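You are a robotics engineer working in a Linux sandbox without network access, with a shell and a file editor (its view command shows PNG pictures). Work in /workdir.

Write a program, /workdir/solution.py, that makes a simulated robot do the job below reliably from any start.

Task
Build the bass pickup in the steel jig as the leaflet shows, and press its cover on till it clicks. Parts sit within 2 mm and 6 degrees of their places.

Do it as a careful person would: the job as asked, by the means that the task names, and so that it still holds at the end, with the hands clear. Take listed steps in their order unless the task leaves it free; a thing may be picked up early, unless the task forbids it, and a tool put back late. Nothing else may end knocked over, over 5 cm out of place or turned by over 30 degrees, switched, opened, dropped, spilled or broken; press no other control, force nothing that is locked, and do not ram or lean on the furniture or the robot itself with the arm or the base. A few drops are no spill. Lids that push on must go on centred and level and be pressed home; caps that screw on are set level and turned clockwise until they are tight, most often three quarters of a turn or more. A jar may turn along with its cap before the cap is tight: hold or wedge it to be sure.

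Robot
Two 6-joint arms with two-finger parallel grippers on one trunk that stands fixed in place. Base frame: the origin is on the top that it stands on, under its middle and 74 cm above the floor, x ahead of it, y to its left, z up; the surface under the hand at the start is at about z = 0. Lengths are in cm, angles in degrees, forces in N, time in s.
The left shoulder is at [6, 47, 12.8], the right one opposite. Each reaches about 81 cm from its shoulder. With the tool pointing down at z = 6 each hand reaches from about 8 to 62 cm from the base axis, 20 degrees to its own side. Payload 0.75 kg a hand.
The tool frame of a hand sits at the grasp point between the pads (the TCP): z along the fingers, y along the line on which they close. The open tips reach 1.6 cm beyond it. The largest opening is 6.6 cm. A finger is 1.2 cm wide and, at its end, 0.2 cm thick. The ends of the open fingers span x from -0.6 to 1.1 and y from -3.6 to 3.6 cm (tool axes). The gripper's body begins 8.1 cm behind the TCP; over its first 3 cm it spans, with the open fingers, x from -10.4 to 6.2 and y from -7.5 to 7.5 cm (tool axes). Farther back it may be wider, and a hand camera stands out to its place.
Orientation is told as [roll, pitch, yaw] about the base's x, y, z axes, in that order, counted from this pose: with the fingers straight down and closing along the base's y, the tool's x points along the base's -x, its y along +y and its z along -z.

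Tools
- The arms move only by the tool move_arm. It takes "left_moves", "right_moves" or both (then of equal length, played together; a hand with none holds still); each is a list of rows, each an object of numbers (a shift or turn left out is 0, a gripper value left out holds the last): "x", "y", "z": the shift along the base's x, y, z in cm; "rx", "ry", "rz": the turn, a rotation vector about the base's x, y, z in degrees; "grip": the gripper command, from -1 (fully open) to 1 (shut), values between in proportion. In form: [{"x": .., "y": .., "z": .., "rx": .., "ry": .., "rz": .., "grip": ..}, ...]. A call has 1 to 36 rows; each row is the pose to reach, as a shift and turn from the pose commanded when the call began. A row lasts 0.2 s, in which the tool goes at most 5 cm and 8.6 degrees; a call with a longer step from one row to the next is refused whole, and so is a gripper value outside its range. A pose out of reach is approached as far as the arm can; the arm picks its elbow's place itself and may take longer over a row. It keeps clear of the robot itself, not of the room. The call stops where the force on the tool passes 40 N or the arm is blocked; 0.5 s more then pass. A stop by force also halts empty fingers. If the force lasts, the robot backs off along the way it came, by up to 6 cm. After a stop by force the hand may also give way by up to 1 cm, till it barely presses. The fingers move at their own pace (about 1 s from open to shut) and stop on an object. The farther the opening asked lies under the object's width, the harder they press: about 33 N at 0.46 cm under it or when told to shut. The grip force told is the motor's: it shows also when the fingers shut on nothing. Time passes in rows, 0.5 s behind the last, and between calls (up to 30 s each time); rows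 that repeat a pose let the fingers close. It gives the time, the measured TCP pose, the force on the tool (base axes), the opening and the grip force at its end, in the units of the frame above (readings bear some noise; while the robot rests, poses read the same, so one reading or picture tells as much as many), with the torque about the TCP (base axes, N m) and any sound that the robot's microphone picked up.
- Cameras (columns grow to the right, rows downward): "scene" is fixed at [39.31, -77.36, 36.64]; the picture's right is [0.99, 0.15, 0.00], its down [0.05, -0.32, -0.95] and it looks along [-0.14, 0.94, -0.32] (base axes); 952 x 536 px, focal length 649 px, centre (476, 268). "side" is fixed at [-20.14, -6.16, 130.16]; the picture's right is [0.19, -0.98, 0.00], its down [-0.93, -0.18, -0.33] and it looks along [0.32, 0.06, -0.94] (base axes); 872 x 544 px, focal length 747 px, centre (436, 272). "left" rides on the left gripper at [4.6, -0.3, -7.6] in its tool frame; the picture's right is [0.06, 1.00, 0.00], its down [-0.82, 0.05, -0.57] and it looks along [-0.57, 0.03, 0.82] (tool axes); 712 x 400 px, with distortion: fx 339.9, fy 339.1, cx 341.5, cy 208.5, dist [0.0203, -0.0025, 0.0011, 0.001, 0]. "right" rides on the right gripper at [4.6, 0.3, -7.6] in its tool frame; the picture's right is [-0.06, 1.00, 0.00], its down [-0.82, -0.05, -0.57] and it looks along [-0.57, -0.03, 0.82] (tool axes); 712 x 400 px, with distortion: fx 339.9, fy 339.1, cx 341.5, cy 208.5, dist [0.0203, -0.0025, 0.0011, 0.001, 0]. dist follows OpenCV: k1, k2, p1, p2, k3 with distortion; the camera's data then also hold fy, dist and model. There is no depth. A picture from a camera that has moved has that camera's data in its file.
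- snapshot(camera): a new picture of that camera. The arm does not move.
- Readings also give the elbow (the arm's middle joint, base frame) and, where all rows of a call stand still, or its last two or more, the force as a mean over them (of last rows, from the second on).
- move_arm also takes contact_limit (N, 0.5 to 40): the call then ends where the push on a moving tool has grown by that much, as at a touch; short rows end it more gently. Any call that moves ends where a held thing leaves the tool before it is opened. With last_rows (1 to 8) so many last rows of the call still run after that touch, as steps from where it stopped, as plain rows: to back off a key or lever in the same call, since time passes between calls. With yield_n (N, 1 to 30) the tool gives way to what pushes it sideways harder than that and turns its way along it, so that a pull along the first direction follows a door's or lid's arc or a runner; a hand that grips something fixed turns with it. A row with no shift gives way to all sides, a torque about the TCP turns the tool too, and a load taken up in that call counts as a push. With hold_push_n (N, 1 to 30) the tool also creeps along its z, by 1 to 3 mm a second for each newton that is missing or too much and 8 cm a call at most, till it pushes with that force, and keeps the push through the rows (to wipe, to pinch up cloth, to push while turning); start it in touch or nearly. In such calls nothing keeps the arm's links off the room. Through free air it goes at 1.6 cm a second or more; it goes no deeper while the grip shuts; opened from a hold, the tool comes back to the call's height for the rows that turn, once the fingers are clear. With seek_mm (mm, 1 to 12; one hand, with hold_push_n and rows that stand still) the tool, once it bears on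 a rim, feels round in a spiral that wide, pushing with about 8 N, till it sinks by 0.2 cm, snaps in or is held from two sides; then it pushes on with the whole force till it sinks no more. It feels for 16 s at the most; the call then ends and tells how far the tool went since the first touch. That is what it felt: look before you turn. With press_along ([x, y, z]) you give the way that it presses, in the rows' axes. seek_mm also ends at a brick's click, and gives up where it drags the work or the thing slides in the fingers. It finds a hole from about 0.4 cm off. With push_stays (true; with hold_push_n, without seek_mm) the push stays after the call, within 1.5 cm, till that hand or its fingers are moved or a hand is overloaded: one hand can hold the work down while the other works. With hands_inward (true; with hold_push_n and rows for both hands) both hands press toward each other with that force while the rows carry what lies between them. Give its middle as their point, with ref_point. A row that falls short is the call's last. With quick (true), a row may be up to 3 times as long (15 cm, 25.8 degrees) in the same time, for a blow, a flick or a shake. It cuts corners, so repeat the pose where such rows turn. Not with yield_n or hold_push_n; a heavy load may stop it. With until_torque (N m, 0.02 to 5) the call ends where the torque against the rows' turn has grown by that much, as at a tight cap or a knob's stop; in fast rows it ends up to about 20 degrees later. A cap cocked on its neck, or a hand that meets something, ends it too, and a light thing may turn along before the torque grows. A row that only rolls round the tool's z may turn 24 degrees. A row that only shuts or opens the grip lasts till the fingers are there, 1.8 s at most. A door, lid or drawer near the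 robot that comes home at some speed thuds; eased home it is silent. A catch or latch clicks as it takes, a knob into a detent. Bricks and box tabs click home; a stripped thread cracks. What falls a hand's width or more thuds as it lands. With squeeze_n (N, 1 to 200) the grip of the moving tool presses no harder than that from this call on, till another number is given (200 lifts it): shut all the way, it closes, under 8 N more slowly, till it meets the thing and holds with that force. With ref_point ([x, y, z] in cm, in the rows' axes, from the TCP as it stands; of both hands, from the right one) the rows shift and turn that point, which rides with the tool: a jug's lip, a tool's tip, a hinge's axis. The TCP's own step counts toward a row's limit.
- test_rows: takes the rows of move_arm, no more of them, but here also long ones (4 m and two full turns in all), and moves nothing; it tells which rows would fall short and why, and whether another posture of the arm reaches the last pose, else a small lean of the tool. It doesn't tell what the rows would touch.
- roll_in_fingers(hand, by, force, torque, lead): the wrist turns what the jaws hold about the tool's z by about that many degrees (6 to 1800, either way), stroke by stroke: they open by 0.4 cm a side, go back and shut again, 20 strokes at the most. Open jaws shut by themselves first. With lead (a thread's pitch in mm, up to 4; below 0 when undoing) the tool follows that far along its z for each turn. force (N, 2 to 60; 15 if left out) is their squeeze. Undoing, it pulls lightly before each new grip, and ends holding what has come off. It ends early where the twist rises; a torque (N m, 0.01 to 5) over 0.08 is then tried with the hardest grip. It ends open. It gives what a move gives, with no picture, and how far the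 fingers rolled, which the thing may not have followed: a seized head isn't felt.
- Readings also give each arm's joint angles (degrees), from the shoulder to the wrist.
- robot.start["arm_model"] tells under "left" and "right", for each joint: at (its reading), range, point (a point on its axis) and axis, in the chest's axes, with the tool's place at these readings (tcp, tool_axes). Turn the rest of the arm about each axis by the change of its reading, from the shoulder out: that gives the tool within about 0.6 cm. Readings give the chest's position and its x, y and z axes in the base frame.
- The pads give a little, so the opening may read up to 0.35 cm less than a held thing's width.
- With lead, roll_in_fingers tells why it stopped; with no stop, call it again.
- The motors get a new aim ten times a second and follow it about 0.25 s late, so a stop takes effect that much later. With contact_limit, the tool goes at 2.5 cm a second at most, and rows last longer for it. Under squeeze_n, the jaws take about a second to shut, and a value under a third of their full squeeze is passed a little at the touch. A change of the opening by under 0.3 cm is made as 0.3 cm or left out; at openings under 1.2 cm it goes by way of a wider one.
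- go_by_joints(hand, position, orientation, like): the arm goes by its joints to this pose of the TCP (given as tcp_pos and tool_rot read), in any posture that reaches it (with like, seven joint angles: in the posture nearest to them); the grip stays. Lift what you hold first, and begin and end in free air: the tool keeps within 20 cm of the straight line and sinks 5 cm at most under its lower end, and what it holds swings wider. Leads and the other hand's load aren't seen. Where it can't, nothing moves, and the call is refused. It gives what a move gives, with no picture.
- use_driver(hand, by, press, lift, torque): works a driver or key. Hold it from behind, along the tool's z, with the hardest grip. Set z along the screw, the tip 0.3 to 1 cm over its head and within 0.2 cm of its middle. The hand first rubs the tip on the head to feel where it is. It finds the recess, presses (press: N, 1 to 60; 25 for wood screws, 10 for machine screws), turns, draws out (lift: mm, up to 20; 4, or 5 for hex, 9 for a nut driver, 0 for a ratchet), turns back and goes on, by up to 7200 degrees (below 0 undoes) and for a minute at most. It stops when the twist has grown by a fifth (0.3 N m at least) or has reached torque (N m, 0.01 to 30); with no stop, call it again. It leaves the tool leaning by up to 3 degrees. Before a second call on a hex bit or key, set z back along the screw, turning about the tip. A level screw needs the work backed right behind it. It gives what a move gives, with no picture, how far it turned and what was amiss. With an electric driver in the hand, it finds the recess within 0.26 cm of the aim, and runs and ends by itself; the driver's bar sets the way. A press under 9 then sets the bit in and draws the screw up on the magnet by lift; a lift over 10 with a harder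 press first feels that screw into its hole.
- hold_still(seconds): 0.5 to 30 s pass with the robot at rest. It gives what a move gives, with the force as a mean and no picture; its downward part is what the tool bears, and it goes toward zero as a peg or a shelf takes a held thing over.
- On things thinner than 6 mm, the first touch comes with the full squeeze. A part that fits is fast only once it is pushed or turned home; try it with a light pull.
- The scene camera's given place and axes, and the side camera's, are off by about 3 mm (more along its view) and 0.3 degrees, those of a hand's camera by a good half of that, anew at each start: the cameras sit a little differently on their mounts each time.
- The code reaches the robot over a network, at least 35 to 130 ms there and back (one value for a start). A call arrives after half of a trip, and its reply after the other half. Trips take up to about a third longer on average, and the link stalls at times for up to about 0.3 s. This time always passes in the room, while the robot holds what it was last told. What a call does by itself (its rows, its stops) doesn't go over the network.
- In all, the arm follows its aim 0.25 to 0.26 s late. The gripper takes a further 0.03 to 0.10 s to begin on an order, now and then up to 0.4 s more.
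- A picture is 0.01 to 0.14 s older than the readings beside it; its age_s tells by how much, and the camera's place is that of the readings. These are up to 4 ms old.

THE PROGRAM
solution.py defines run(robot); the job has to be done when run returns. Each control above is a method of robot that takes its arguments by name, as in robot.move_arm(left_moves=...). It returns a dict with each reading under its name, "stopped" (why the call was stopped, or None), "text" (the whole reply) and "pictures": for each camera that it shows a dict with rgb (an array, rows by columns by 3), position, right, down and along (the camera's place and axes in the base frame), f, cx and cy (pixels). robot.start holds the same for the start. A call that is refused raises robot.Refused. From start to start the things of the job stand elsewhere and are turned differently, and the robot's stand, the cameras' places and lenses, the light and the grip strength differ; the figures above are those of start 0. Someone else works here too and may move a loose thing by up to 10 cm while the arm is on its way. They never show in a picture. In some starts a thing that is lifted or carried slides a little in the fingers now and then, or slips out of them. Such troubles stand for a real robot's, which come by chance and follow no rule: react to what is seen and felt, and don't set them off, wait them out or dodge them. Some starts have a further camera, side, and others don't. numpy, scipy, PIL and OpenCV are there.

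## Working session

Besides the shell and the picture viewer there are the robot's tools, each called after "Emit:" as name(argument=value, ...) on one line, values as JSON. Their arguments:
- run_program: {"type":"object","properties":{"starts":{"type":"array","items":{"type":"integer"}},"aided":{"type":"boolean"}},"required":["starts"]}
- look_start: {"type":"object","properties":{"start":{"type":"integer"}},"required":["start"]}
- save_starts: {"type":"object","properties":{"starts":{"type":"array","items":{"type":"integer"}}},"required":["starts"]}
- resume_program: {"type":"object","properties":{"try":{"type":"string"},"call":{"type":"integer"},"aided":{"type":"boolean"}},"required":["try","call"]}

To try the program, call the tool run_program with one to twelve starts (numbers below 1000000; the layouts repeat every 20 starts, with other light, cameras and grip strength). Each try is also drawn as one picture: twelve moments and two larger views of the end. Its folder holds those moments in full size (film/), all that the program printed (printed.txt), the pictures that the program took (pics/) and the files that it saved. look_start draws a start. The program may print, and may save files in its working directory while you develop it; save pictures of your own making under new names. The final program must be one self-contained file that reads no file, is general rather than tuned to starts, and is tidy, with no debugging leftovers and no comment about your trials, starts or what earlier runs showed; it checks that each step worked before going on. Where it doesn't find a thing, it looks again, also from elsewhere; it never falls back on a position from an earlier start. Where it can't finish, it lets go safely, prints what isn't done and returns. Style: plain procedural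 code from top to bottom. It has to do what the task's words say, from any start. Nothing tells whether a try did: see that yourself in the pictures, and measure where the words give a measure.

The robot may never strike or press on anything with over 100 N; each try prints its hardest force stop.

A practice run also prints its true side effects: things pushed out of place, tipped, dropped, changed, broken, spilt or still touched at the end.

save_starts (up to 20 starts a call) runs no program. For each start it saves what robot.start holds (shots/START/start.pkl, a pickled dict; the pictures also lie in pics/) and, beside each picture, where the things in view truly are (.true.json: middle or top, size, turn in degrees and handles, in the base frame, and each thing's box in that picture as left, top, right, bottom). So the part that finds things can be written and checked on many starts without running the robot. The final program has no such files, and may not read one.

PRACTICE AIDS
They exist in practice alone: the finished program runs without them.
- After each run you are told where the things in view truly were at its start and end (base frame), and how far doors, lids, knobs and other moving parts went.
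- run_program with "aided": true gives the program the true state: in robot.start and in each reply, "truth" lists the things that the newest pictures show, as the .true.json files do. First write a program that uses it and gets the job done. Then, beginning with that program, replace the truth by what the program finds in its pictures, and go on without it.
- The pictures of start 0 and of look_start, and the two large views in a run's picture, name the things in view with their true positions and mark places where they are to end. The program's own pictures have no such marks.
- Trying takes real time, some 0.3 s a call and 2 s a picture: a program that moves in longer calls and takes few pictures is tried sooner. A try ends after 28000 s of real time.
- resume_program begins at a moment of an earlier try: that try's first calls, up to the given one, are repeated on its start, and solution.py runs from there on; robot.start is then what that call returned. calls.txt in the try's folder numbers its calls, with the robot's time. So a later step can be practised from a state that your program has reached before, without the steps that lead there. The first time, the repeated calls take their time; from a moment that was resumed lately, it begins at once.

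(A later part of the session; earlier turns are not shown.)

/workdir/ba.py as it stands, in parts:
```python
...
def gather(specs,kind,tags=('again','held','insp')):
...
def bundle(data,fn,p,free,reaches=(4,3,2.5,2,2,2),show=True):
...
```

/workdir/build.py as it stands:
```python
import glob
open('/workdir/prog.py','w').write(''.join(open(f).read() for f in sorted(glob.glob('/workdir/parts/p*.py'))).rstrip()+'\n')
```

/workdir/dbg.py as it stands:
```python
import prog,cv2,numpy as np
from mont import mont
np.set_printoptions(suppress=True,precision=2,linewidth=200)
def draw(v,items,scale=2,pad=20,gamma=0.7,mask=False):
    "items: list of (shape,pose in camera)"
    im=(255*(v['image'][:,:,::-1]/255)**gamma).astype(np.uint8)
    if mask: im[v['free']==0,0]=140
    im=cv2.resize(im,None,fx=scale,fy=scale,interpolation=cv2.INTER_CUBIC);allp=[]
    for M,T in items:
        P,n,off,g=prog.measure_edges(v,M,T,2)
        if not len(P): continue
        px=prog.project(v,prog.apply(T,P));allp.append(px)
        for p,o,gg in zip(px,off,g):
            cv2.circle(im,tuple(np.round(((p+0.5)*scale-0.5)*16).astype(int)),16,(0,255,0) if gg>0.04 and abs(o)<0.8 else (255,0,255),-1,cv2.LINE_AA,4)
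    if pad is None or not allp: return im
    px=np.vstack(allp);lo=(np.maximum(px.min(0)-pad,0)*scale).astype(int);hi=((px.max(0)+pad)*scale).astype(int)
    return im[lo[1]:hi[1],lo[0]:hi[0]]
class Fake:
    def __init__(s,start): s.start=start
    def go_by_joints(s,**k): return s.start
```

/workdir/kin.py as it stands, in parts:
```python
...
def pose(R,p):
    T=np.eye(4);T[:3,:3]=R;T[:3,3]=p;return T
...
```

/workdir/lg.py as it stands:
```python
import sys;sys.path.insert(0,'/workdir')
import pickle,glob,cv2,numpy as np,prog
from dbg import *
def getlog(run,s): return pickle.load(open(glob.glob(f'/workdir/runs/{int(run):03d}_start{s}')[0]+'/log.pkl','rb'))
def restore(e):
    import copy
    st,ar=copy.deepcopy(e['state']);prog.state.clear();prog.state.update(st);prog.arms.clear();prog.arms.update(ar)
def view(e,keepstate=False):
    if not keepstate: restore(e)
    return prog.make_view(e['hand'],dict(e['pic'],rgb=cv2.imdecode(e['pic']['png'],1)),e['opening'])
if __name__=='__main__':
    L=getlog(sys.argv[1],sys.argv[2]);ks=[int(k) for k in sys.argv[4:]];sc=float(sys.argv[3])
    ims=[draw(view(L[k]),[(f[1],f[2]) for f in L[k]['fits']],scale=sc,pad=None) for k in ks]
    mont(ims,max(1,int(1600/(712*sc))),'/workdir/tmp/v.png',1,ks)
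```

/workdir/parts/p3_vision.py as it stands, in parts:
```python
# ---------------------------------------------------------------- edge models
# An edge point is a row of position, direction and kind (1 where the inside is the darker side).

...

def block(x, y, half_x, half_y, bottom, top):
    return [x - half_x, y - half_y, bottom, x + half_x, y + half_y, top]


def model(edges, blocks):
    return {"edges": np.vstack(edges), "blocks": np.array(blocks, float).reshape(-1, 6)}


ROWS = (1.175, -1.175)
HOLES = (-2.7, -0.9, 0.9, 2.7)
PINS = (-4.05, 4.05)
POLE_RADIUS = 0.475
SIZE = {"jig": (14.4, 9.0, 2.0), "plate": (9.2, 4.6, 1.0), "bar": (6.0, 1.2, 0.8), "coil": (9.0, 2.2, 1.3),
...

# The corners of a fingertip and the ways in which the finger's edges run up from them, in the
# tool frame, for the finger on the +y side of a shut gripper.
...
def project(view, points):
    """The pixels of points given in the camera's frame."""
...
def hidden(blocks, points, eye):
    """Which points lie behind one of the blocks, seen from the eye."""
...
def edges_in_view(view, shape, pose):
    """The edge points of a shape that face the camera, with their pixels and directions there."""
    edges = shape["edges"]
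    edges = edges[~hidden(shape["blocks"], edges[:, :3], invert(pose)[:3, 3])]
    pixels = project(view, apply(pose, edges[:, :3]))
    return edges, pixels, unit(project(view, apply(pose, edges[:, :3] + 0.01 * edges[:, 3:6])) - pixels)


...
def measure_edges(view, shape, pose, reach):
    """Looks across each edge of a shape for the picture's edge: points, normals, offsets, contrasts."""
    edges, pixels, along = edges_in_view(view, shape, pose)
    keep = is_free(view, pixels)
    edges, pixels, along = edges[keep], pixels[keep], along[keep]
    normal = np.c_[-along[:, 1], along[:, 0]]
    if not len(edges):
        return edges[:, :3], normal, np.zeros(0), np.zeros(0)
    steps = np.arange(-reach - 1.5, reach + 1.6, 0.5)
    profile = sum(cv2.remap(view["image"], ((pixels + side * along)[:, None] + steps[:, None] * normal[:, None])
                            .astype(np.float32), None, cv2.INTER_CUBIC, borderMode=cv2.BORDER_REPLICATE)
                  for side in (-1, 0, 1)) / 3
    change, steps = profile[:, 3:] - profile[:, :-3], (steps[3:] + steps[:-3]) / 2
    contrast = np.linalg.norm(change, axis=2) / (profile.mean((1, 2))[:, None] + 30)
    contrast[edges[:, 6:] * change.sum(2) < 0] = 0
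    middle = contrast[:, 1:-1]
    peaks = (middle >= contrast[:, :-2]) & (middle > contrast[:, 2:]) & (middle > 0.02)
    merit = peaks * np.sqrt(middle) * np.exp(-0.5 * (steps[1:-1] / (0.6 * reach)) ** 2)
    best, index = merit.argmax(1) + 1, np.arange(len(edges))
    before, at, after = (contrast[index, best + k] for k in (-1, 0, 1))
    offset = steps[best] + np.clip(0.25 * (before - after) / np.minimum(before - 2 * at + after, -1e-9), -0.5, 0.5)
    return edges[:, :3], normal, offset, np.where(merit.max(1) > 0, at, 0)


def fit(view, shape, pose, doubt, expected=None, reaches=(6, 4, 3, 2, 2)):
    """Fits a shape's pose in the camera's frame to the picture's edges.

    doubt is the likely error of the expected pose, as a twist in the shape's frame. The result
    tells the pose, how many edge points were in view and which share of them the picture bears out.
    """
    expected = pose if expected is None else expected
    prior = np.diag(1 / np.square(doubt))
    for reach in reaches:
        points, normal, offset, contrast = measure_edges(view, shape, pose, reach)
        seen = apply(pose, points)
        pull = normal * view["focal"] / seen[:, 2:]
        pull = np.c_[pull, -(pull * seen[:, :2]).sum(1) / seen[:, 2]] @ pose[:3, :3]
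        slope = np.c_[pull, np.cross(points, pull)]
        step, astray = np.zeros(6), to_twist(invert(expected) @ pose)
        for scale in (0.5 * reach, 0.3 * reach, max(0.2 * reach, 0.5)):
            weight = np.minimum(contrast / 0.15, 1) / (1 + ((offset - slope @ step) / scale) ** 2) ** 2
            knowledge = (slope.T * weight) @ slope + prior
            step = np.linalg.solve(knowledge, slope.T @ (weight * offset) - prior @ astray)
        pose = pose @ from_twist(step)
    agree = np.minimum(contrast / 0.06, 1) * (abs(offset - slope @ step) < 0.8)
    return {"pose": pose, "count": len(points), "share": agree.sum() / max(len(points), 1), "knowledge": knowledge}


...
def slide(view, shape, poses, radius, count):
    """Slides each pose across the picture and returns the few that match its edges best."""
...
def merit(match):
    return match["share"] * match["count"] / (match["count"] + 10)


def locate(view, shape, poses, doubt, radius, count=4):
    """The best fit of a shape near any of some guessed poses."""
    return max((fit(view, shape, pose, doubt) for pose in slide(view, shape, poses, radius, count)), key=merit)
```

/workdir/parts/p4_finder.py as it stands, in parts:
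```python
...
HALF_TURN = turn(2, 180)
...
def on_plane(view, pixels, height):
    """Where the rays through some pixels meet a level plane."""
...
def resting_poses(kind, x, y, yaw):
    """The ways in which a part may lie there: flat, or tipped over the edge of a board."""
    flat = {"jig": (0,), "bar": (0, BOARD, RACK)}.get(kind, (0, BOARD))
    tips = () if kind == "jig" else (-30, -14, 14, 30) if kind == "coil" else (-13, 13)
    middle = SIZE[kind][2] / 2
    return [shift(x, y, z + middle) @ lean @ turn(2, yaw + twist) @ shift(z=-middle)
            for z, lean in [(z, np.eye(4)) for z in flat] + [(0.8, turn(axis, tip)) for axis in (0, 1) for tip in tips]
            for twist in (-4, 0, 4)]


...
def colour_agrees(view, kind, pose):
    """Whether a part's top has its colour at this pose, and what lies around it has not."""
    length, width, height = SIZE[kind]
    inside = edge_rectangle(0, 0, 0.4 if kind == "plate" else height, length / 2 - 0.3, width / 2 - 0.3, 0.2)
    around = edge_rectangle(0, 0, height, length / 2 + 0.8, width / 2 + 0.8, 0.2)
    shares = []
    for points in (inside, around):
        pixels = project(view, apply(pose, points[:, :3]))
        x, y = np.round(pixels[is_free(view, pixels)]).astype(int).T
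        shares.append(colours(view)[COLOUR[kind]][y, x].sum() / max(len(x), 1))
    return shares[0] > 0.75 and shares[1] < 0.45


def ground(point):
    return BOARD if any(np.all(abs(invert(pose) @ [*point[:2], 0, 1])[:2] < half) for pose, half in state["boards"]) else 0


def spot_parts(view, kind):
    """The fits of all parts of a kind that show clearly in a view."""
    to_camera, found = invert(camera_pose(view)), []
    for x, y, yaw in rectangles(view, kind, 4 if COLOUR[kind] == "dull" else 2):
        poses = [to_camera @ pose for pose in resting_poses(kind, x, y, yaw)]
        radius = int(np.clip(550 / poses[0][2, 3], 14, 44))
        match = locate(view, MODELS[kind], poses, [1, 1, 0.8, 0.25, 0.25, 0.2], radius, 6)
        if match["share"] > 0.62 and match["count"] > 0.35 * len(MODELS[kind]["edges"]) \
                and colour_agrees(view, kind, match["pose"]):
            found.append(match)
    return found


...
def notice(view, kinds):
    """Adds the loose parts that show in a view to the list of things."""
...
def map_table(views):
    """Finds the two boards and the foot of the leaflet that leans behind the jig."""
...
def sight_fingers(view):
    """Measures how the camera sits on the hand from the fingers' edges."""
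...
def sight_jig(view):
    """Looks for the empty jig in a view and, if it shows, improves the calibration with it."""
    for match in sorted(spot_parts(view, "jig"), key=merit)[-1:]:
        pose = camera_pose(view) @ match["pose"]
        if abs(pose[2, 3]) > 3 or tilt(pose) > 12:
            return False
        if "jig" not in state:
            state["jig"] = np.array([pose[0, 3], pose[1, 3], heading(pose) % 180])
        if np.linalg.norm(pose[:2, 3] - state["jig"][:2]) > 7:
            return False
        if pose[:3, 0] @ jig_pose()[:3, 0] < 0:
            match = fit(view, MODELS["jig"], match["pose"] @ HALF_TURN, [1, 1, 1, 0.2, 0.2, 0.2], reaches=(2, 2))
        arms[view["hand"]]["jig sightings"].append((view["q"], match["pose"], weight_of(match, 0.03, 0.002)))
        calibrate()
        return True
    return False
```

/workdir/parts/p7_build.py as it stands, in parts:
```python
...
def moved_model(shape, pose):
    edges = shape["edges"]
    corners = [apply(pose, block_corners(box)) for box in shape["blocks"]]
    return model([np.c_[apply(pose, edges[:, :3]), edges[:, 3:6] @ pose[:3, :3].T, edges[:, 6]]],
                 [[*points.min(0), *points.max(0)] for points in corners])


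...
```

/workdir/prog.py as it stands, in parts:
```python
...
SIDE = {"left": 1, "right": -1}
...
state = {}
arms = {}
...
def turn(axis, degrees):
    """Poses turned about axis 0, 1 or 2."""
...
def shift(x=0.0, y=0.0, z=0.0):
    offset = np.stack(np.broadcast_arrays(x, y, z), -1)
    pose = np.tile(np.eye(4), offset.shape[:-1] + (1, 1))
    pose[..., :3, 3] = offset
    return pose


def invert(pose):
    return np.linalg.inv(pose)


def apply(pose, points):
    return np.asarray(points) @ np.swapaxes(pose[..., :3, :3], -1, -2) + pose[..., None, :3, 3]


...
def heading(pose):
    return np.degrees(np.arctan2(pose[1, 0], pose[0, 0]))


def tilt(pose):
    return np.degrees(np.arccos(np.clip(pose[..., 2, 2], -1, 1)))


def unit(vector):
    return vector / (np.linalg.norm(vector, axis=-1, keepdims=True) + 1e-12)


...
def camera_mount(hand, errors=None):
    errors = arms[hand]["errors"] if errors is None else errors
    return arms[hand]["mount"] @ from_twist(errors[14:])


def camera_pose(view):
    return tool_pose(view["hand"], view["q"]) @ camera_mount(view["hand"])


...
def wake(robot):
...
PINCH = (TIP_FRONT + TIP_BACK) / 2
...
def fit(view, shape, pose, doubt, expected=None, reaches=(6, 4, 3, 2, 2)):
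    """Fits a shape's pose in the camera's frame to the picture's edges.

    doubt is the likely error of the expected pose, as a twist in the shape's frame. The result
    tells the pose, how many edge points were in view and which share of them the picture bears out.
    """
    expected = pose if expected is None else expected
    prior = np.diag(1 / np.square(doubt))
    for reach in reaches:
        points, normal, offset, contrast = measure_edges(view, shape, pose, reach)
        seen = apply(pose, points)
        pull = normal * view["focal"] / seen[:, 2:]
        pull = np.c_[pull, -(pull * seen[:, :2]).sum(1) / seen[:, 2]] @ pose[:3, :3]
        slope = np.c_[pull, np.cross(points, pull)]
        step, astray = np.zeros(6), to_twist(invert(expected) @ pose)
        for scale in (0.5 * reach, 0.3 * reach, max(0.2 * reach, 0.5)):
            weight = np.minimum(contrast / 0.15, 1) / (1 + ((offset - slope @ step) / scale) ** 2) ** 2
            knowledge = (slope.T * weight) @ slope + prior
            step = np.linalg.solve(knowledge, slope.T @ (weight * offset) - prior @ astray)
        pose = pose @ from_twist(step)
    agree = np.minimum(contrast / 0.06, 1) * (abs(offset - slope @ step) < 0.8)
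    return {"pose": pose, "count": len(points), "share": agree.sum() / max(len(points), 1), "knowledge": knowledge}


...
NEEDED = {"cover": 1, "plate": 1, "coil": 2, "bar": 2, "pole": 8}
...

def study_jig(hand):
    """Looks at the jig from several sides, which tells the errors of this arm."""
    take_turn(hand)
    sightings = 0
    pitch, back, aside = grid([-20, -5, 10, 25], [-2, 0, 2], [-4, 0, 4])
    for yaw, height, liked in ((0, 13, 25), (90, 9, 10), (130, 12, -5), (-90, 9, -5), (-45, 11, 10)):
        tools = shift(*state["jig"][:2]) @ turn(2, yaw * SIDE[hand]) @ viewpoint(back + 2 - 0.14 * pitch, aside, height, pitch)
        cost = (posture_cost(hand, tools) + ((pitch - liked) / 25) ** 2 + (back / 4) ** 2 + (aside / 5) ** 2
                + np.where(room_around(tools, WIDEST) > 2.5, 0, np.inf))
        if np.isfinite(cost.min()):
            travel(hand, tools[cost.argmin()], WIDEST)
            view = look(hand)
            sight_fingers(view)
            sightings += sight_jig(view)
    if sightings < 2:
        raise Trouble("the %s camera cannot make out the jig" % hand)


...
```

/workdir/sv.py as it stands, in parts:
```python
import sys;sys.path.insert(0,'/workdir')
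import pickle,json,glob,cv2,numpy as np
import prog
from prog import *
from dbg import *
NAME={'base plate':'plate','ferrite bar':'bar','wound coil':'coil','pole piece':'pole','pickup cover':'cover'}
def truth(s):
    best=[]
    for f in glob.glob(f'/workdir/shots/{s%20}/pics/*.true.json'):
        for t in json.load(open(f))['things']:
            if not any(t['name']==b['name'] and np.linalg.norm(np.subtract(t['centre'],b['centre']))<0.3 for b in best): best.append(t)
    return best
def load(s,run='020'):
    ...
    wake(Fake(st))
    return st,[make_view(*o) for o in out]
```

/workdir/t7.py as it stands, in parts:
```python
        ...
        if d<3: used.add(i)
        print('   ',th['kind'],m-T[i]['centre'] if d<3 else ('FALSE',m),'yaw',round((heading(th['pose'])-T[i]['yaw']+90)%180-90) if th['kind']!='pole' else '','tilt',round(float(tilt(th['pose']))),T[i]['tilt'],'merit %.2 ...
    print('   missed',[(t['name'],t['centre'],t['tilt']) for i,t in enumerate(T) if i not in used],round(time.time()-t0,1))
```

View /workdir/tmp/v.png

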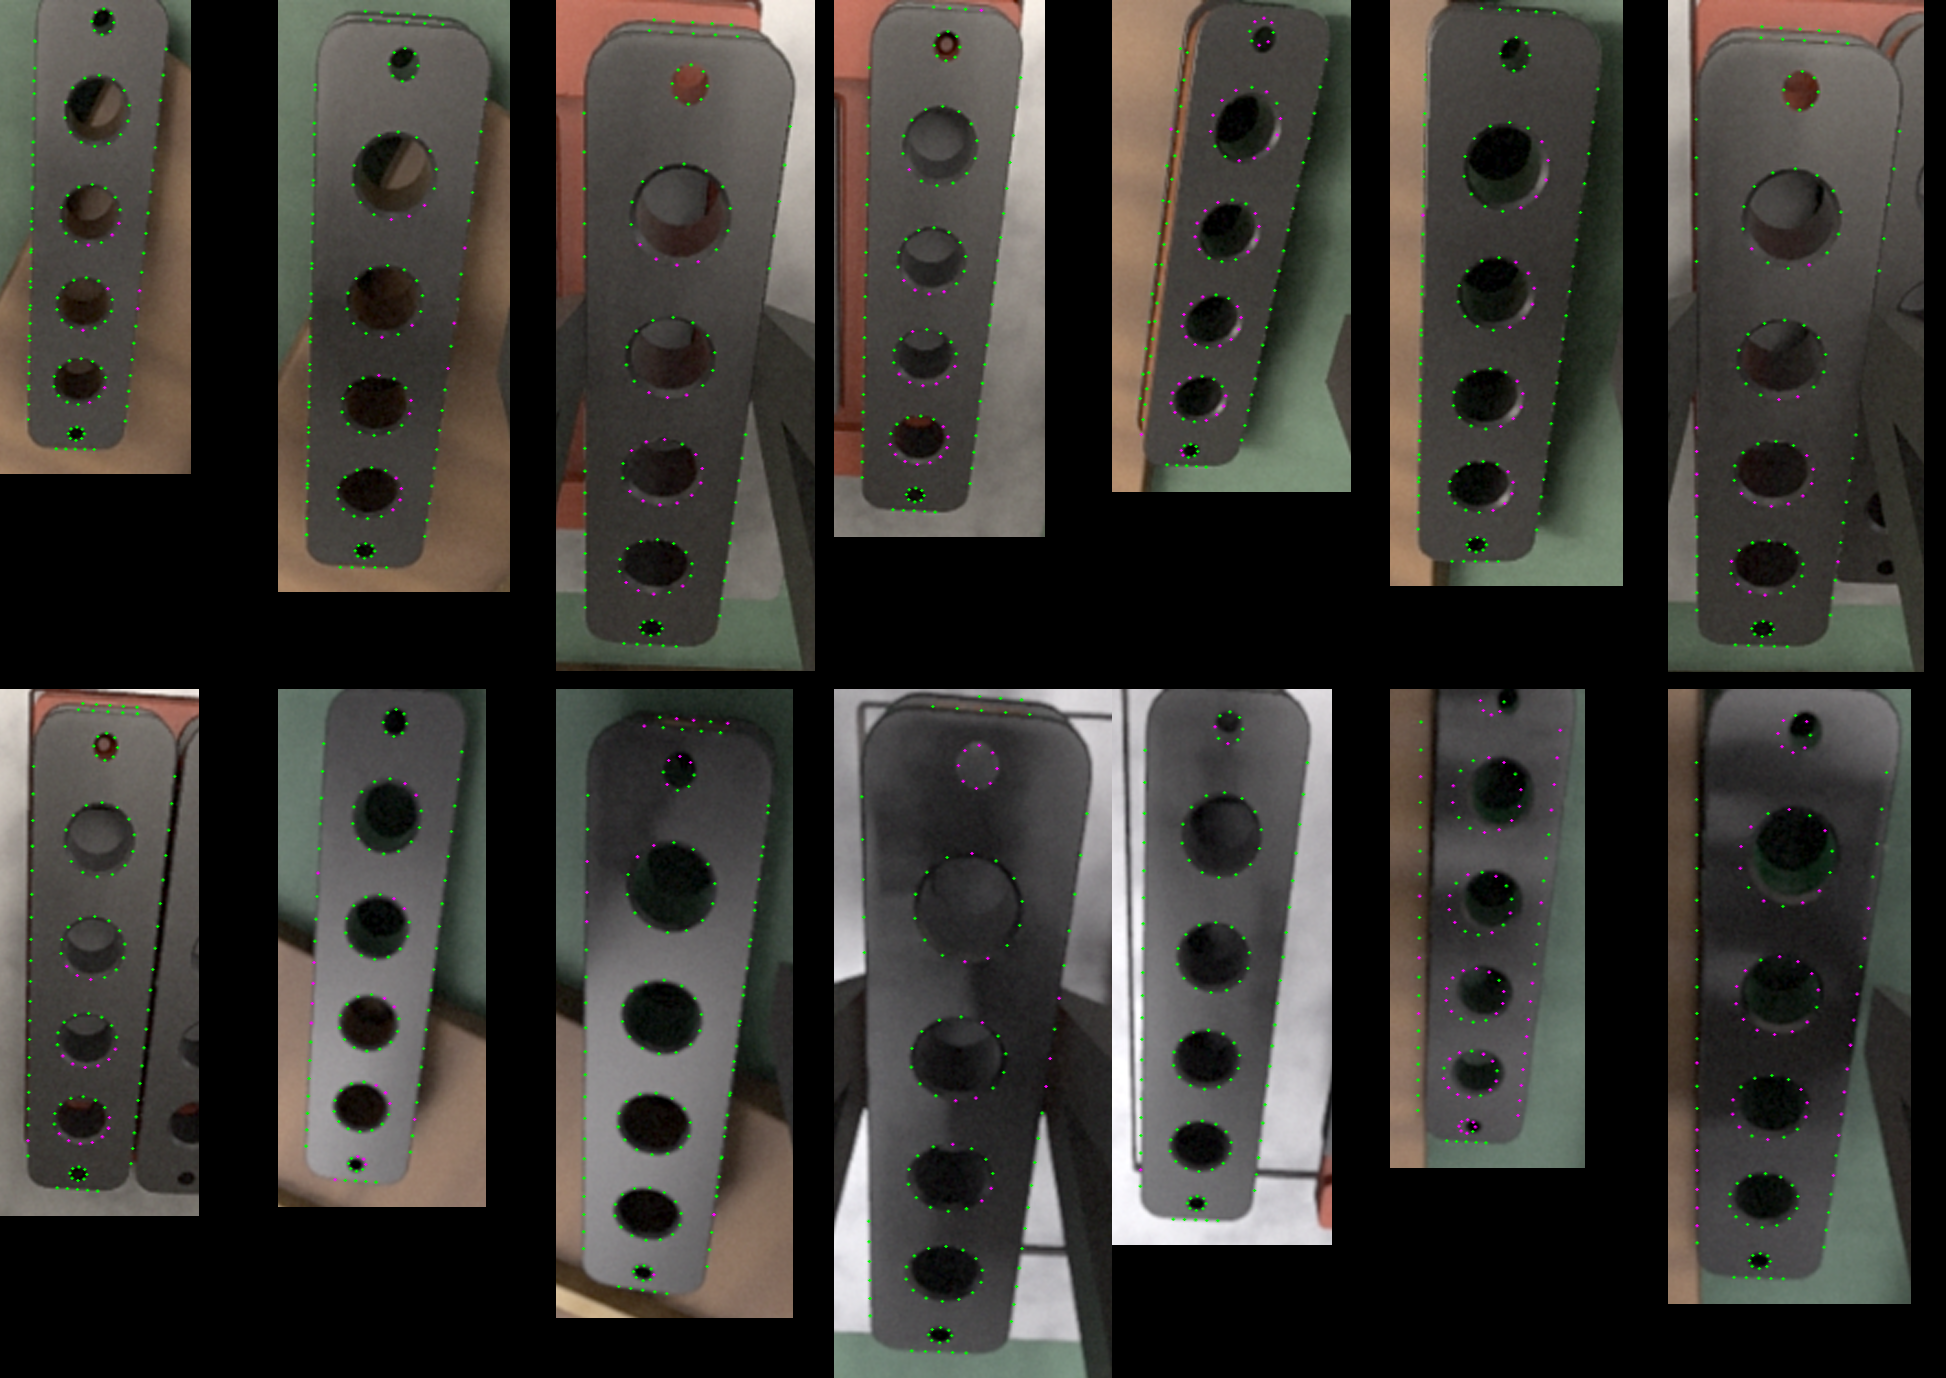

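```bash
cd /workdir; python3 - <<'E'
p='/workdir/parts/p3_vision.py';s=open(p).read()
a=s.index('# An edge point is');b=s.index('def block(')
s=s[:a]+'''# An edge point is a row of position, direction, shade and side. Outlines run anticlockwise.
# The shade tells which side of the edge is darker, the side from where alone it shows.

INSIDE, OUTSIDE = 1, -1


def edge_line(start, end, count, shade=0, side=0):
    start, end = np.array(start, float), np.array(end, float)
    share = (np.arange(count)[:, None] + 0.5) / count
    return np.c_[start + (end - start) * share, np.tile([*unit(end - start), shade, side], (count, 1))]


def edge_sides(x, y, z, half_x, half_y, count, shade=0, side=0):
    return np.vstack([edge_line([x - sign * half_x, y - sign * half_y, z], [x + sign * half_x, y - sign * half_y, z],
                                count, shade, side) for sign in (1, -1)])


def edge_ends(x, y, z, half_x, half_y, count, shade=0, side=0):
    return np.vstack([edge_line([x + sign * half_x, y - sign * half_y, z], [x + sign * half_x, y + sign * half_y, z],
                                count, shade, side) for sign in (1, -1)])


def edge_rectangle(z, half_x, half_y, corner, spacing=0.45, shade=0, side=0):
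    return np.vstack([edge_sides(0, 0, z, half_x - corner, half_y, int(2 * half_x / spacing) + 2, shade, side),
                      edge_ends(0, 0, z, half_x, half_y - corner, int(2 * half_y / spacing) + 2, shade, side)])


def edge_circle(x, y, z, radius, count, shade=0, side=0):
    angle = np.arange(count) * 2 * np.pi / count
    return np.c_[x + radius * np.cos(angle), y + radius * np.sin(angle), np.full(count, z),
                 -np.sin(angle), np.cos(angle), np.tile([0, shade, side], (count, 1))]


'''+s[b:]
a=s.index('POLE_RADIUS =');b=s.index('# The corners of a fingertip')
s=s[:a]+'''FLOOR, DECK, LEDGE = 0.27, 0.65, 1.05
SIZE = {"jig": (14.4, 9.0, 2.0), "plate": (9.2, 4.6, LEDGE), "bar": (6.0, 1.2, 0.8), "coil": (9.0, 2.2, 1.3),
        "pole": (0.95, 0.95, 1.8), "cover": (9.7, 5.1, 2.3)}
MODELS = {
    "jig": model([edge_rectangle(2, 7.2, 4.49, 0.4, 0.6), edge_rectangle(2, 4.745, 2.447, 0.2, shade=INSIDE)],
                 [block(0, 0, 7.2, 4.5, 0, 1.7)]),
    "plate": model([edge_ends(0, 0, LEDGE, 4.6, 2.05, 12), edge_sides(0, 0, DECK, 3.2, 2.3, 18),
                    edge_ends(0, 0, LEDGE, 3.42, 2.05, 10, INSIDE, INSIDE), edge_ends(0, 0, DECK, 3.42, 2.05, 10, OUTSIDE, INSIDE),
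                    edge_rectangle(0, 4.6, 2.3, 0.3, 0.9, side=OUTSIDE)]
                   + [edge_sides(x, 0, LEDGE, 0.35, 2.3, 4) for x in (-4.0, 4.0)]
                   + [edge_ends(0, y, DECK - 0.07, 3.035, 0.5, 4, INSIDE, INSIDE) for y in ROWS]
                   + [edge_ends(0, y, FLOOR, 3.035, 0.5, 4, OUTSIDE, INSIDE) for y in ROWS]
                   + [edge_sides(0, y, FLOOR, 2.8, 0.63, 10, OUTSIDE, INSIDE) for y in ROWS]
                   + [edge_sides(0, y, DECK, 2.8, 0.73, 10, INSIDE) for y in ROWS],
                   [block(0, 0, 4.6, 2.3, 0, FLOOR), block(0, 0, 4.6, 0.44, 0, DECK)]
                   + [block(0, y, 4.6, 0.195, 0, DECK) for y in (-2.105, 2.105)]
                   + [block(x, 0, 0.59, 2.3, 0, LEDGE) for x in (-4.01, 4.01)]),
    "bar": model([edge_sides(0, 0, 0.8, 2.8, 0.6, 18), edge_ends(0, 0, 0.8, 3, 0.5, 7),
                  edge_rectangle(0, 3, 0.6, 0.1, side=OUTSIDE)], [block(0, 0, 3, 0.6, 0, 0.8)]),
    "coil": model([edge_sides(0, 0, 1.27, 3.9, 1.097, 20), edge_ends(0, 0, 1.27, 4.5, 0.55, 7),
                   edge_rectangle(0, 4.5, 1.1, 0.55, 0.9, side=OUTSIDE)]
                  + [edge_circle(x, 0, 1.3, 0.57, 14, INSIDE, OUTSIDE) for x in HOLES]
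                  + [edge_circle(x, 0, 1.22, 0.495, 12, INSIDE, INSIDE) for x in HOLES]
                  + [edge_circle(x, 0, 1.3, 0.182, 8) for x in PINS],
                  [block(0, 0, 4.5, 1.1, 0, 1.2)]),
    "pole": model([edge_circle(0, 0, 1.8, 0.43, 24)], [block(0, 0, 0.42, 0.42, 0, 1.8)]),
    "cover": model([edge_rectangle(2.3, 4.85, 2.55, 0.35), edge_rectangle(0, 4.85, 2.55, 0.35, 0.7, side=OUTSIDE)]
                   + [edge_circle(x, y, 2.3, 0.535, 12, INSIDE) for x in HOLES for y in ROWS],
                   [block(0, 0, 4.85, 2.55, 0, 2.3)]),
}

'''+s[b:]
s=s.replace('''    edges = shape["edges"]
    edges = edges[~hidden(shape["blocks"], edges[:, :3], invert(pose)[:3, 3])]
''','''    edges, eye = shape["edges"], invert(pose)[:3, 3]
    edges = edges[edges[:, 7] * np.cross(edges[:, 3:6], eye - edges[:, :3])[:, 2] >= 0]
    edges = edges[~hidden(shape["blocks"], edges[:, :3], eye)]
''').replace("contrast[edges[:, 6:] *","contrast[edges[:, 6:7] *")
open(p,'w').write(s)
p='/workdir/parts/p4_finder.py';s=open(p).read()
s=s.replace('edge_rectangle(0, 0, 0.4 if kind == "plate" else height, length / 2 - 0.3, width / 2 - 0.3, 0.2)','edge_rectangle(DECK if kind == "plate" else height, length / 2 - 0.3, width / 2 - 0.3, 0.2)').replace('edge_rectangle(0, 0, height, length','edge_rectangle(height, length')
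open(p,'w').write(s)
p='/workdir/parts/p7_build.py';s=open(p).read()
s=s.replace("edges[:, 3:6] @ pose[:3, :3].T, edges[:, 6]]","edges[:, 3:6] @ pose[:3, :3].T, edges[:, 6:]]")
open(p,'w').write(s)
E
python3 build.py
cat > tmp/b.py <<'E'
import sys;sys.path.insert(0,'/workdir')
from ba import *
def plate(pv,z,pv2):
    M=MODELS['plate'];E=M['edges'][:-40]
    return dict(rest=E,ch=np.vstack([edge_sides(0,y,z,2.8,pv,10,INSIDE) for y in ROWS])),M['blocks']
data=gather([(21,0),(21,9)],'plate')
for d in data: d[1]=d[1]@shift(z=-0.1)
bundle(data,plate,dict(pv=.73,z=.65,pv2=0),[],(6,5,4,3),False);bundle(data,plate,dict(pv=.73,z=.65,pv2=0),['pv'])
def coil(ro,ri,zi):
    M=MODELS['coil'];E=M['edges'];k=(abs(E[:,0])<3.4)&(abs(E[:,1])<0.7)
    return dict(rest=E[~k],outer=np.vstack([edge_circle(x,0,1.3,ro,14,INSIDE,OUTSIDE) for x in HOLES]),inner=np.vstack([edge_circle(x,0,zi,ri,12,INSIDE,INSIDE) for x in HOLES])),M['blocks']
data=[d for d in gather([(21,9)],'coil')]+[d for d in gather([(21,0)],'coil') if d[2] in('21/0/79a','21/0/80a','21/0/81h','21/0/83i')]
bundle(data,coil,dict(ro=.57,ri=.495,zi=1.22),['ro','ri','zi'],(3,2,2,2,2))
# pole disc radius at the known height
L=getlog(21,9)
for k in (60,61,65,66,71,72,73,81,82,86,87,91,92,97,98,99):
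    v=view(L[k]);C=camera_pose(v);P=C@L[k]['fits'][0][2];top=apply(P,[[0,0,1.8]])[0];z=ground(top)+1.8
    pt=on_plane(v,project(v,apply(invert(C),[top])),z)[0];T=invert(C)@shift(*pt)@shift(z=-1.8)
    best=max((fit(v,model([edge_circle(0,0,1.8,r,24)],[]),T,[.3,.3,.001,.001,.001,.001],reaches=(4,3,2)) |dict(r=r) for r in np.arange(.38,.49,.005)),key=lambda m:m['share'])
    Pp,n,off,g=measure_edges(v,model([edge_circle(0,0,1.8,best['r'],24)],[]),best['pose'],2);d=apply(best['pose'],[[0,0,1.8]])[0,2]
    print(k,z,'dist %.1f r %.3f share %.2f contrast %.2f'%(d,best['r']+np.median(off)*d/340,best['share'],np.median(g)),(C@best['pose'])[:2,3])
E
python3 tmp/b.py
```

```text
{'pv': 0.725}
  rest       n 1097 found 0.99 good 0.89 med 0.04 mad 0.26 contrast 0.58
  ch         n  320 found 0.99 good 0.82 med -0.04 mad 0.55 contrast 0.36
{'ro': 0.568, 'ri': 0.491, 'zi': 1.221}
  rest       n  826 found 0.99 good 0.87 med -0.03 mad 0.28 contrast 0.67
  outer      n  312 found 0.94 good 0.75 med -0.04 mad 0.33 contrast 0.60
  inner      n  313 found 0.96 good 0.76 med -0.03 mad 0.31 contrast 0.45
60 1.8 dist 14.9 r 0.419 share 0.92 contrast 0.24 [ 27.81 -12.76]
61 1.8 dist 11.3 r 0.443 share 0.96 contrast 0.24 [ 27.8  -12.76]
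65 1.8 dist 15.1 r 0.395 share 0.92 contrast 0.24 [ 10.44 -25.07]
66 1.8 dist 11.3 r 0.385 share 0.68 contrast 0.09 [ 10.19 -25.04]
71 1.8 dist 15.0 r 0.406 share 1.00 contrast 1.09 [ 19.88 -35.09]
72 2.7 dist 14.8 r 0.410 share 1.00 contrast 0.51 [ 25.52 -30.13]
73 2.7 dist 11.3 r 0.406 share 0.96 contrast 0.46 [ 25.56 -30.13]
81 2.7 dist 14.5 r 0.410 share 1.00 contrast 0.83 [ 29.43 -29.59]
82 2.7 dist 11.1 r 0.414 share 1.00 contrast 0.39 [ 29.48 -29.62]
86 1.8 dist 15.1 r 0.401 share 1.00 contrast 0.52 [ 11.01 -20.76]
87 1.8 dist 11.3 r 0.450 share 0.88 contrast 0.20 [ 11.02 -20.74]
91 1.8 dist 14.5 r 0.414 share 1.00 contrast 1.42 [ 40.13 -13.92]
92 1.8 dist 11.1 r 0.412 share 1.00 contrast 1.23 [ 40.11 -13.87]
97 2.7 dist 14.6 r 0.483 share 0.74 contrast 0.20 [ 38.68 -28.31]
98 2.7 dist 14.5 r 0.412 share 1.00 contrast 1.04 [ 38.74 -28.17]
99 2.7 dist 10.9 r 0.422 share 0.92 contrast 0.32 [ 38.77 -28.14]
```

```bash
cd /workdir; python3 - <<'E'
p='/workdir/parts/p3_vision.py';s=open(p).read()
s=s.replace("2.8, 0.73, 10, INSIDE)","2.8, 0.725, 10, INSIDE)").replace("1.22, 0.495, 12","1.22, 0.49, 12").replace("edge_circle(0, 0, 1.8, 0.43, 24)","edge_circle(0, 0, 1.8, 0.41, 24)")
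s=s.replace('''                   [block(0, 0, 4.85, 2.55, 0, 2.3)]),
}
''','''                   [block(0, 0, 4.85, 2.55, 0, 2.3)]),
}
HELD_POLE = model([edge_circle(0, 0, 1.8, 0.41, 32), edge_circle(0, 0, 0.065, 0.475, 32, side=OUTSIDE)], [])
SEATED_POLE = model([edge_circle(0, 0, 1.8, 0.41, 16), edge_circle(0, 0, 1.75, 0.46, 24, OUTSIDE, INSIDE),
                     edge_circle(0, 0, 1.25, 0.475, 24, OUTSIDE, OUTSIDE)], [])
''')
s=s.replace('''def fit(view, shape, pose, doubt, expected=None, reaches=(6, 4, 3, 2, 2)):
    """Fits a shape's pose in the camera's frame to the picture's edges.

    doubt is the likely error of the expected pose, as a twist in the shape's frame. The result
    tells the pose, how many edge points were in view and which share of them the picture bears out.
    """
    expected = pose if expected is None else expected
    prior = np.diag(1 / np.square(doubt))
''','''def fit(view, shape, pose, doubt, pivot=(0, 0, 0), reaches=(6, 4, 3, 2, 2)):
    """Fits a shape's pose in the camera's frame to the picture's edges.

    doubt is the likely error of the given pose, as a twist about a pivot in the shape's frame. The result
    tells the pose, how many edge points were in view and which share of them the picture bears out.
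    """
    expected, lever = pose, np.eye(6)
    lever[:3, 3:] = np.cross(np.eye(3), pivot).T
    prior = lever.T @ np.diag(1 / np.square(doubt)) @ lever
''')
s=s.replace('''def locate(view, shape, poses, doubt, radius, count=4):
    """The best fit of a shape near any of some guessed poses."""
    return max((fit(view, shape, pose, doubt) for pose in slide(view, shape, poses, radius, count)), key=merit)
''','''def locate(view, shape, poses, doubt, radius, count=4, pivot=(0, 0, 0)):
    """The best fit of a shape near any of some guessed poses."""
    return max((fit(view, shape, pose, doubt, pivot, (4, 3, 2, 2))
                for pose in slide(view, shape, poses, radius, count)), key=merit)


def track(view, shape, poses, doubt, radius, pivot=(0, 0, 0)):
    """The fit of a shape at the first pose, unless one farther off is clearly better."""
    near = fit(view, shape, poses[0], doubt, pivot)
    far = locate(view, shape, poses, doubt, radius, 3, pivot)
    return far if merit(far) > 1.15 * merit(near) else near
''')
open(p,'w').write(s)

p='/workdir/parts/p4_finder.py';s=open(p).read()
s=s.replace('''    tips = () if kind == "jig" else (-30, -14, 14, 30) if kind == "coil" else (-13, 13)''','''    tips = {"jig": (), "bar": (), "coil": (-30, -14, 14, 30)}.get(kind, (-13, 13))''')
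s=s.replace('''        match = locate(view, MODELS[kind], poses, [1, 1, 0.8, 0.25, 0.25, 0.2], radius, 6)
''','''        lean = 0.01 if kind == "bar" else 0.25
        match = locate(view, MODELS[kind], poses, [1, 1, 0.8, lean, lean, 0.2], radius, 6, (0, 0, SIZE[kind][2]))
''')
s=s.replace('''        match = fit(view, MODELS["jig"], match["pose"] @ HALF_TURN''','''        match = fit(view, MODELS["jig"], match["pose"] @ HALF_TURN''')
open(p,'w').write(s)
E
python3 build.py
cat > t9.py <<'E'
# replay the survey of a logged run and compare with the truth
from lg import *
from sv import *
import time
def replay(run,s):
    L=getlog(run,s);wake(Fake(pickle.load(open(f'/workdir/shots/{s%20}/start.pkl','rb'))))
    for h in SIDE: arms[h]['mount']=L[0]['state'][1][h]['mount']
    V=[];n=0
    for e in L:
        if e['by'] not in('sweep','study_jig') or e['state'][0]['things']: break
        v=view(e,True);n+=1
        if e['by']=='study_jig' or n%6==0: sight_fingers(v)
        sight_jig(v)
        if e['by']=='sweep': V.append(v)
    map_table(V);return L,V
def report(s):
    T=[t for t in truth(s) if t['name'] in NAME];used=set()
    for th in state['things']:
        m=apply(th['pose'],[[0,0,0.9 if th['kind']=='plate' else SIZE[th['kind']][2]/2]])[0]
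        d,i=min([(np.linalg.norm(m-t['centre']),i) for i,t in enumerate(T) if NAME[t['name']]==th['kind']])
        if d<2: used.add(i)
        print('   ',th['kind'],m-T[i]['centre'] if d<2 else ('FALSE',m),'tilt',round(float(tilt(th['pose']))),T[i]['tilt'],'merit %.2f'%th['merit'])
    print('   missed',[(t['name'],t['centre'],t['tilt']) for i,t in enumerate(T) if i not in used])
if __name__=='__main__':
    for s in map(int,sys.argv[2:]):
        L,V=replay(sys.argv[1],s);print(s,state['jig'],state['leaflet'])
        for h in SIDE: print('  ',h,arms[h]['errors'][:8],arms[h]['errors'][8:11],arms[h]['errors'][14:17])
        for k in NEEDED:
            for v in V: notice(v,[k])
        report(s)
E
python3 t9.py 21 0 9
```

```text
0 [29.72  3.05 89.52] 47.75
   left [ 1.89  0.03  0.06 -3.99 -0.66  4.01 -0.11 -0.04] [-0.01  0.09  0.13] [ 0.27  0.07 -0.23]
   right [-0.9   0.17 -0.19  1.9   1.56  0.86 -0.22  0.06] [ 0.01 -0.09  0.07] [-0.22  0.21  0.09]
    cover [-0.32 -0.09  0.1 ] tilt 9 10 merit 0.94
    plate [-0.09 -0.   -0.07] tilt 1 0 merit 0.82
    coil [-0.02  0.16 -0.03] tilt 11 10 merit 0.89
    coil [-0.2  -0.11 -0.19] tilt 2 21 merit 0.83
    bar ('FALSE', array([19.08, 51.01,  0.23])) tilt 0 0 merit 0.57
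    bar [-0.13  0.14 -0.15] tilt 0 0 merit 0.85
    bar [-0.09  0.01 -0.45] tilt 0 0 merit 0.84
    bar ('FALSE', array([31.16, 42.2 ,  2.29])) tilt 0 0 merit 0.56
    bar ('FALSE', array([31.22, 29.12,  1.4 ])) tilt 0 0 merit 0.57
    bar ('FALSE', array([ 47.66, -15.13,   1.6 ])) tilt 0 0 merit 0.60
    pole [-0.39  0.09  0.06] tilt 0 0 merit 0.71
    pole [-0.5   0.12  0.01] tilt 0 0 merit 0.71
    pole [-0.47  0.11  0.02] tilt 0 0 merit 0.71
    pole [-0.38 -0.05  0.05] tilt 0 0 merit 0.71
    pole [-0.39 -0.07  0.01] tilt 0 0 merit 0.71
    pole [-0.42 -0.1  -0.04] tilt 0 0 merit 0.71
    pole [-0.43 -0.06  0.02] tilt 0 0 merit 0.71
    pole [-0.34 -0.05  0.  ] tilt 0 0 merit 0.71
   missed []
9 [24.66 -1.91 90.28] 42.75
   left [-0.53 -0.29  0.03  0.59  1.72  0.22 -0.06 -0.09] [0.   0.13 0.06] [-0.05 -0.06  0.22]
   right [ 0.05  0.07 -0.98  0.89  1.58  1.99 -0.2   0.12] [-0.   -0.12  0.12] [-0.03 -0.12 -0.06]
    cover [-0.23  0.11  0.2 ] tilt 2 0 merit 0.94
    plate [-0.5   0.2  -0.06] tilt 2 0 merit 0.85
    coil [-0.49  0.15  0.11] tilt 27 29 merit 0.86
    coil [-0.4   0.07 -0.11] tilt 2 0 merit 0.80
    bar [-0.49  0.11 -0.16] tilt 0 0 merit 0.87
    bar [-0.48  0.15 -0.31] tilt 0 0 merit 0.79
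    pole [-0.28  0.1   0.07] tilt 0 0 merit 0.71
    pole [-0.25  0.02  0.01] tilt 0 0 merit 0.71
    pole [-0.22 -0.04  0.03] tilt 0 0 merit 0.71
    pole [-0.2   0.04  0.08] tilt 0 0 merit 0.71
    pole [-0.15  0.07  0.06] tilt 0 0 merit 0.71
    pole [-0.32 -0.07 -0.01] tilt 0 0 merit 0.71
    pole [-0.19  0.18  0.06] tilt 0 0 merit 0.71
    pole [-0.11  0.11  0.05] tilt 0 0 merit 0.71
   missed []
```

```bash
cd /workdir; cat > tmp/b.py <<'E'
import sys;sys.path.insert(0,'/workdir')
from lg import *
from prog import *
from harness import tw
M0=MODELS['coil'];M1=model([M0['edges'],*[edge_circle(x,0,0.0,0.49,12,0,INSIDE) for x in HOLES]],M0['blocks'])
for s,ks in ((0,(79,80,85,86)),(9,(41,42,55,56))):
    L=getlog(21,s)
    for k in ks:
        v=view(L[k]);T=L[k]['fits'][0][2];C=camera_pose(v);out=[]
        P=C@T;P0=shift(*apply(P,[[0,0,1.3]])[0])@turn(2,heading(P))@turn(1,-np.degrees(np.arcsin(P[2,0])))
        for r in (-30,-20,-10,0,10,20,30):
            m=locate(v,M0,[invert(C)@P0@turn(0,r)@shift(z=-1.3)],[.5,.5,.4,.15,.1,.08],int(300/T[2,3]),1,(0,0,1.3));Q=C@m['pose']
            out.append('%.0f:%.2f'%(np.degrees(np.arcsin(Q[2,1])),m['share']))
        print(s,k,' '.join(out))
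print('held')
for s,ks,kind in ((0,(30,31,35),'plate'),(9,(24,25),'plate'),(9,(29,32,38),'bar'),(0,(39,44,60),'bar'),(9,(43,48,57),'coil'),(0,(81,87),'coil')):
    L=getlog(21,s)
    for k in ks:
        v=view(L[k]);T=[f for f in L[k]['fits'] if f[0]=='held'][0][2];mt=camera_mount(v['hand'])
        m=fit(v,MODELS[kind],T,[.3,.3,.3,.1,.1,.1]);m=fit(v,MODELS[kind],m['pose'],[.3,.3,.3,.1,.1,.1]);G=invert(mt@m['pose'])
        ax=G[:3,:3]
        print(s,k,kind,'pinch',apply(G,[PINCH])[0].round(3),'roll %.1f pitch %.1f yaw %.1f'%tuple(np.degrees(np.arcsin([ax[2,1],ax[2,0],ax[0,1]]))),'share %.2f'%m['share'],'w',v['opening'],np.sqrt(np.diag(np.linalg.inv(m['knowledge'])))*[10,10,10,57,57,57])
print('loose z')
for s,ks,kind in ((0,(28,29),'plate'),(9,(22,23),'plate'),(9,(27,28,36,37),'bar'),(0,(37,38,58,59),'bar'),(9,(41,42),'coil')):
    L=getlog(21,s)
    for k in ks:
        v=view(L[k]);T=L[k]['fits'][0][2];C=camera_pose(v);P=C@T;P=shift(*P[:3,3])@turn(2,heading(P));l=0.01 if kind=='bar' else .1
        m=locate(v,MODELS[kind],[invert(C)@P],[.3,.3,.3,l,l,.1],20,2);Q=C@m['pose']
        print(s,k,kind,Q[:3,3],'tilt %.1f share %.2f'%(tilt(Q),m['share']))
E
python3 tmp/b.py
```

```text
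0 79 -23:0.51 -12:0.68 -9:0.71 3:0.65 3:0.65 12:0.63 19:0.61
0 80 -29:0.53 -12:0.42 -6:0.69 2:0.81 4:0.81 12:0.66 22:0.51
0 85 -16:0.71 -8:0.93 -5:0.96 -3:0.90 7:0.77 10:0.64 20:0.61
0 86 -28:0.50 -14:0.62 -2:0.86 -1:0.86 7:0.72 14:0.54 27:0.51
9 41 -22:0.58 -8:0.87 -2:0.94 -1:0.95 0:0.97 18:0.66 25:0.61
9 42 -22:0.61 -5:0.85 -2:0.93 -1:0.92 0:0.90 16:0.56 28:0.48
9 55 -29:0.91 -23:0.83 -10:0.63 3:0.58 7:0.59 9:0.53 24:0.55
9 56 -29:0.92 -29:0.91 -18:0.76 -6:0.52 6:0.49 20:0.56 28:0.48
held
0 30 plate pinch [ 4.1  -0.25  1.24] roll 1.5 pitch 0.2 yaw -0.9 share 0.95 w 4.55 [0.17 0.05 0.21 0.38 0.2  0.13]
0 31 plate pinch [ 4.1  -0.25  1.23] roll 1.5 pitch 0.2 yaw -0.9 share 0.96 w 4.55 [0.16 0.05 0.2  0.38 0.19 0.13]
0 35 plate pinch [ 4.11 -0.26  1.24] roll 1.2 pitch 0.0 yaw -1.0 share 0.95 w 4.55 [0.16 0.05 0.2  0.38 0.19 0.13]
9 24 plate pinch [-3.98 -0.    0.67] roll 0.3 pitch 0.6 yaw -0.5 share 0.98 w 4.51 [0.16 0.05 0.19 0.37 0.19 0.13]
9 25 plate pinch [-3.97 -0.    0.68] roll 0.3 pitch 0.7 yaw -0.5 share 0.96 w 4.51 [0.18 0.05 0.22 0.37 0.21 0.13]
9 29 bar pinch [0.02 0.01 0.23] roll 0.2 pitch -0.8 yaw 0.1 share 0.97 w 1.08 [0.22 0.42 0.53 3.1  0.76 0.19]
9 32 bar pinch [ 0.01 -0.    0.23] roll -0.9 pitch -1.0 yaw -0.0 share 0.97 w 1.08 [0.21 0.41 0.51 3.03 0.73 0.2 ]
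9 38 bar pinch [ 0.01 -0.02  0.22] roll 1.9 pitch 0.1 yaw 0.1 share 0.96 w 1.08 [0.23 0.42 0.58 3.01 0.86 0.22]
0 39 bar pinch [-0.09 -0.3   0.47] roll -1.0 pitch 5.8 yaw 0.3 share 0.88 w 1.08 [0.14 0.52 0.54 3.8  1.01 0.25]
0 44 bar pinch [-0.02 -0.27  0.5 ] roll -3.8 pitch 1.1 yaw 0.1 share 0.88 w 1.08 [0.19 0.5  0.53 3.55 0.84 0.32]
0 60 bar pinch [ 0.04 -0.31  0.42] roll 1.0 pitch -0.0 yaw -0.3 share 0.90 w 1.08 [0.21 0.54 0.55 3.98 0.82 0.26]
9 43 coil pinch [-0.99 -0.    0.86] roll -1.4 pitch 0.1 yaw 0.3 share 0.92 w 2.13 [0.12 0.34 0.21 1.6  0.26 0.1 ]
9 48 coil pinch [-0.99  0.01  0.84] roll -0.8 pitch -0.1 yaw 0.2 share 0.92 w 2.13 [0.13 0.34 0.23 1.62 0.28 0.1 ]
9 57 coil pinch [-1.07  0.01  0.94] roll 0.9 pitch 0.4 yaw 0.2 share 0.91 w 2.13 [0.12 0.34 0.22 1.61 0.26 0.1 ]
0 81 coil pinch [ 1.07 -0.28  0.72] roll 1.0 pitch -1.1 yaw 0.2 share 0.84 w 2.14 [0.12 0.32 0.2  1.51 0.26 0.1 ]
0 87 coil pinch [ 1.18 -0.28  1.99] roll -0.7 pitch -1.4 yaw -0.7 share 0.79 w 2.14 [0.16 0.42 0.29 1.98 0.35 0.13]
loose z
0 28 plate [40.87 22.94  0.76] tilt 1.9 share 0.94
0 29 plate [40.89 22.94  0.83] tilt 1.3 share 0.91
9 22 plate [31.7  25.47  0.94] tilt 0.4 share 0.87
9 23 plate [31.65 25.44  0.96] tilt 0.5 share 0.91
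9 27 bar [21.32 18.61  1.58] tilt 0.0 share 0.96
9 28 bar [21.27 18.62  1.59] tilt 0.0 share 0.96
9 36 bar [16.82 18.52  1.56] tilt 0.0 share 0.94
9 37 bar [16.78 18.52  1.62] tilt 0.1 share 0.94
0 37 bar [22.07 23.09  1.6 ] tilt 0.1 share 0.78
0 38 bar [22.11 23.02  1.6 ] tilt 0.1 share 0.78
0 58 bar [26.81 23.04  1.56] tilt 0.0 share 0.87
0 59 bar [26.82 22.97  1.57] tilt 0.1 share 0.91
9 41 coil [17.78 11.06  1.02] tilt 1.0 share 0.96
9 42 coil [17.78 11.1   1.  ] tilt 0.8 share 0.92
```

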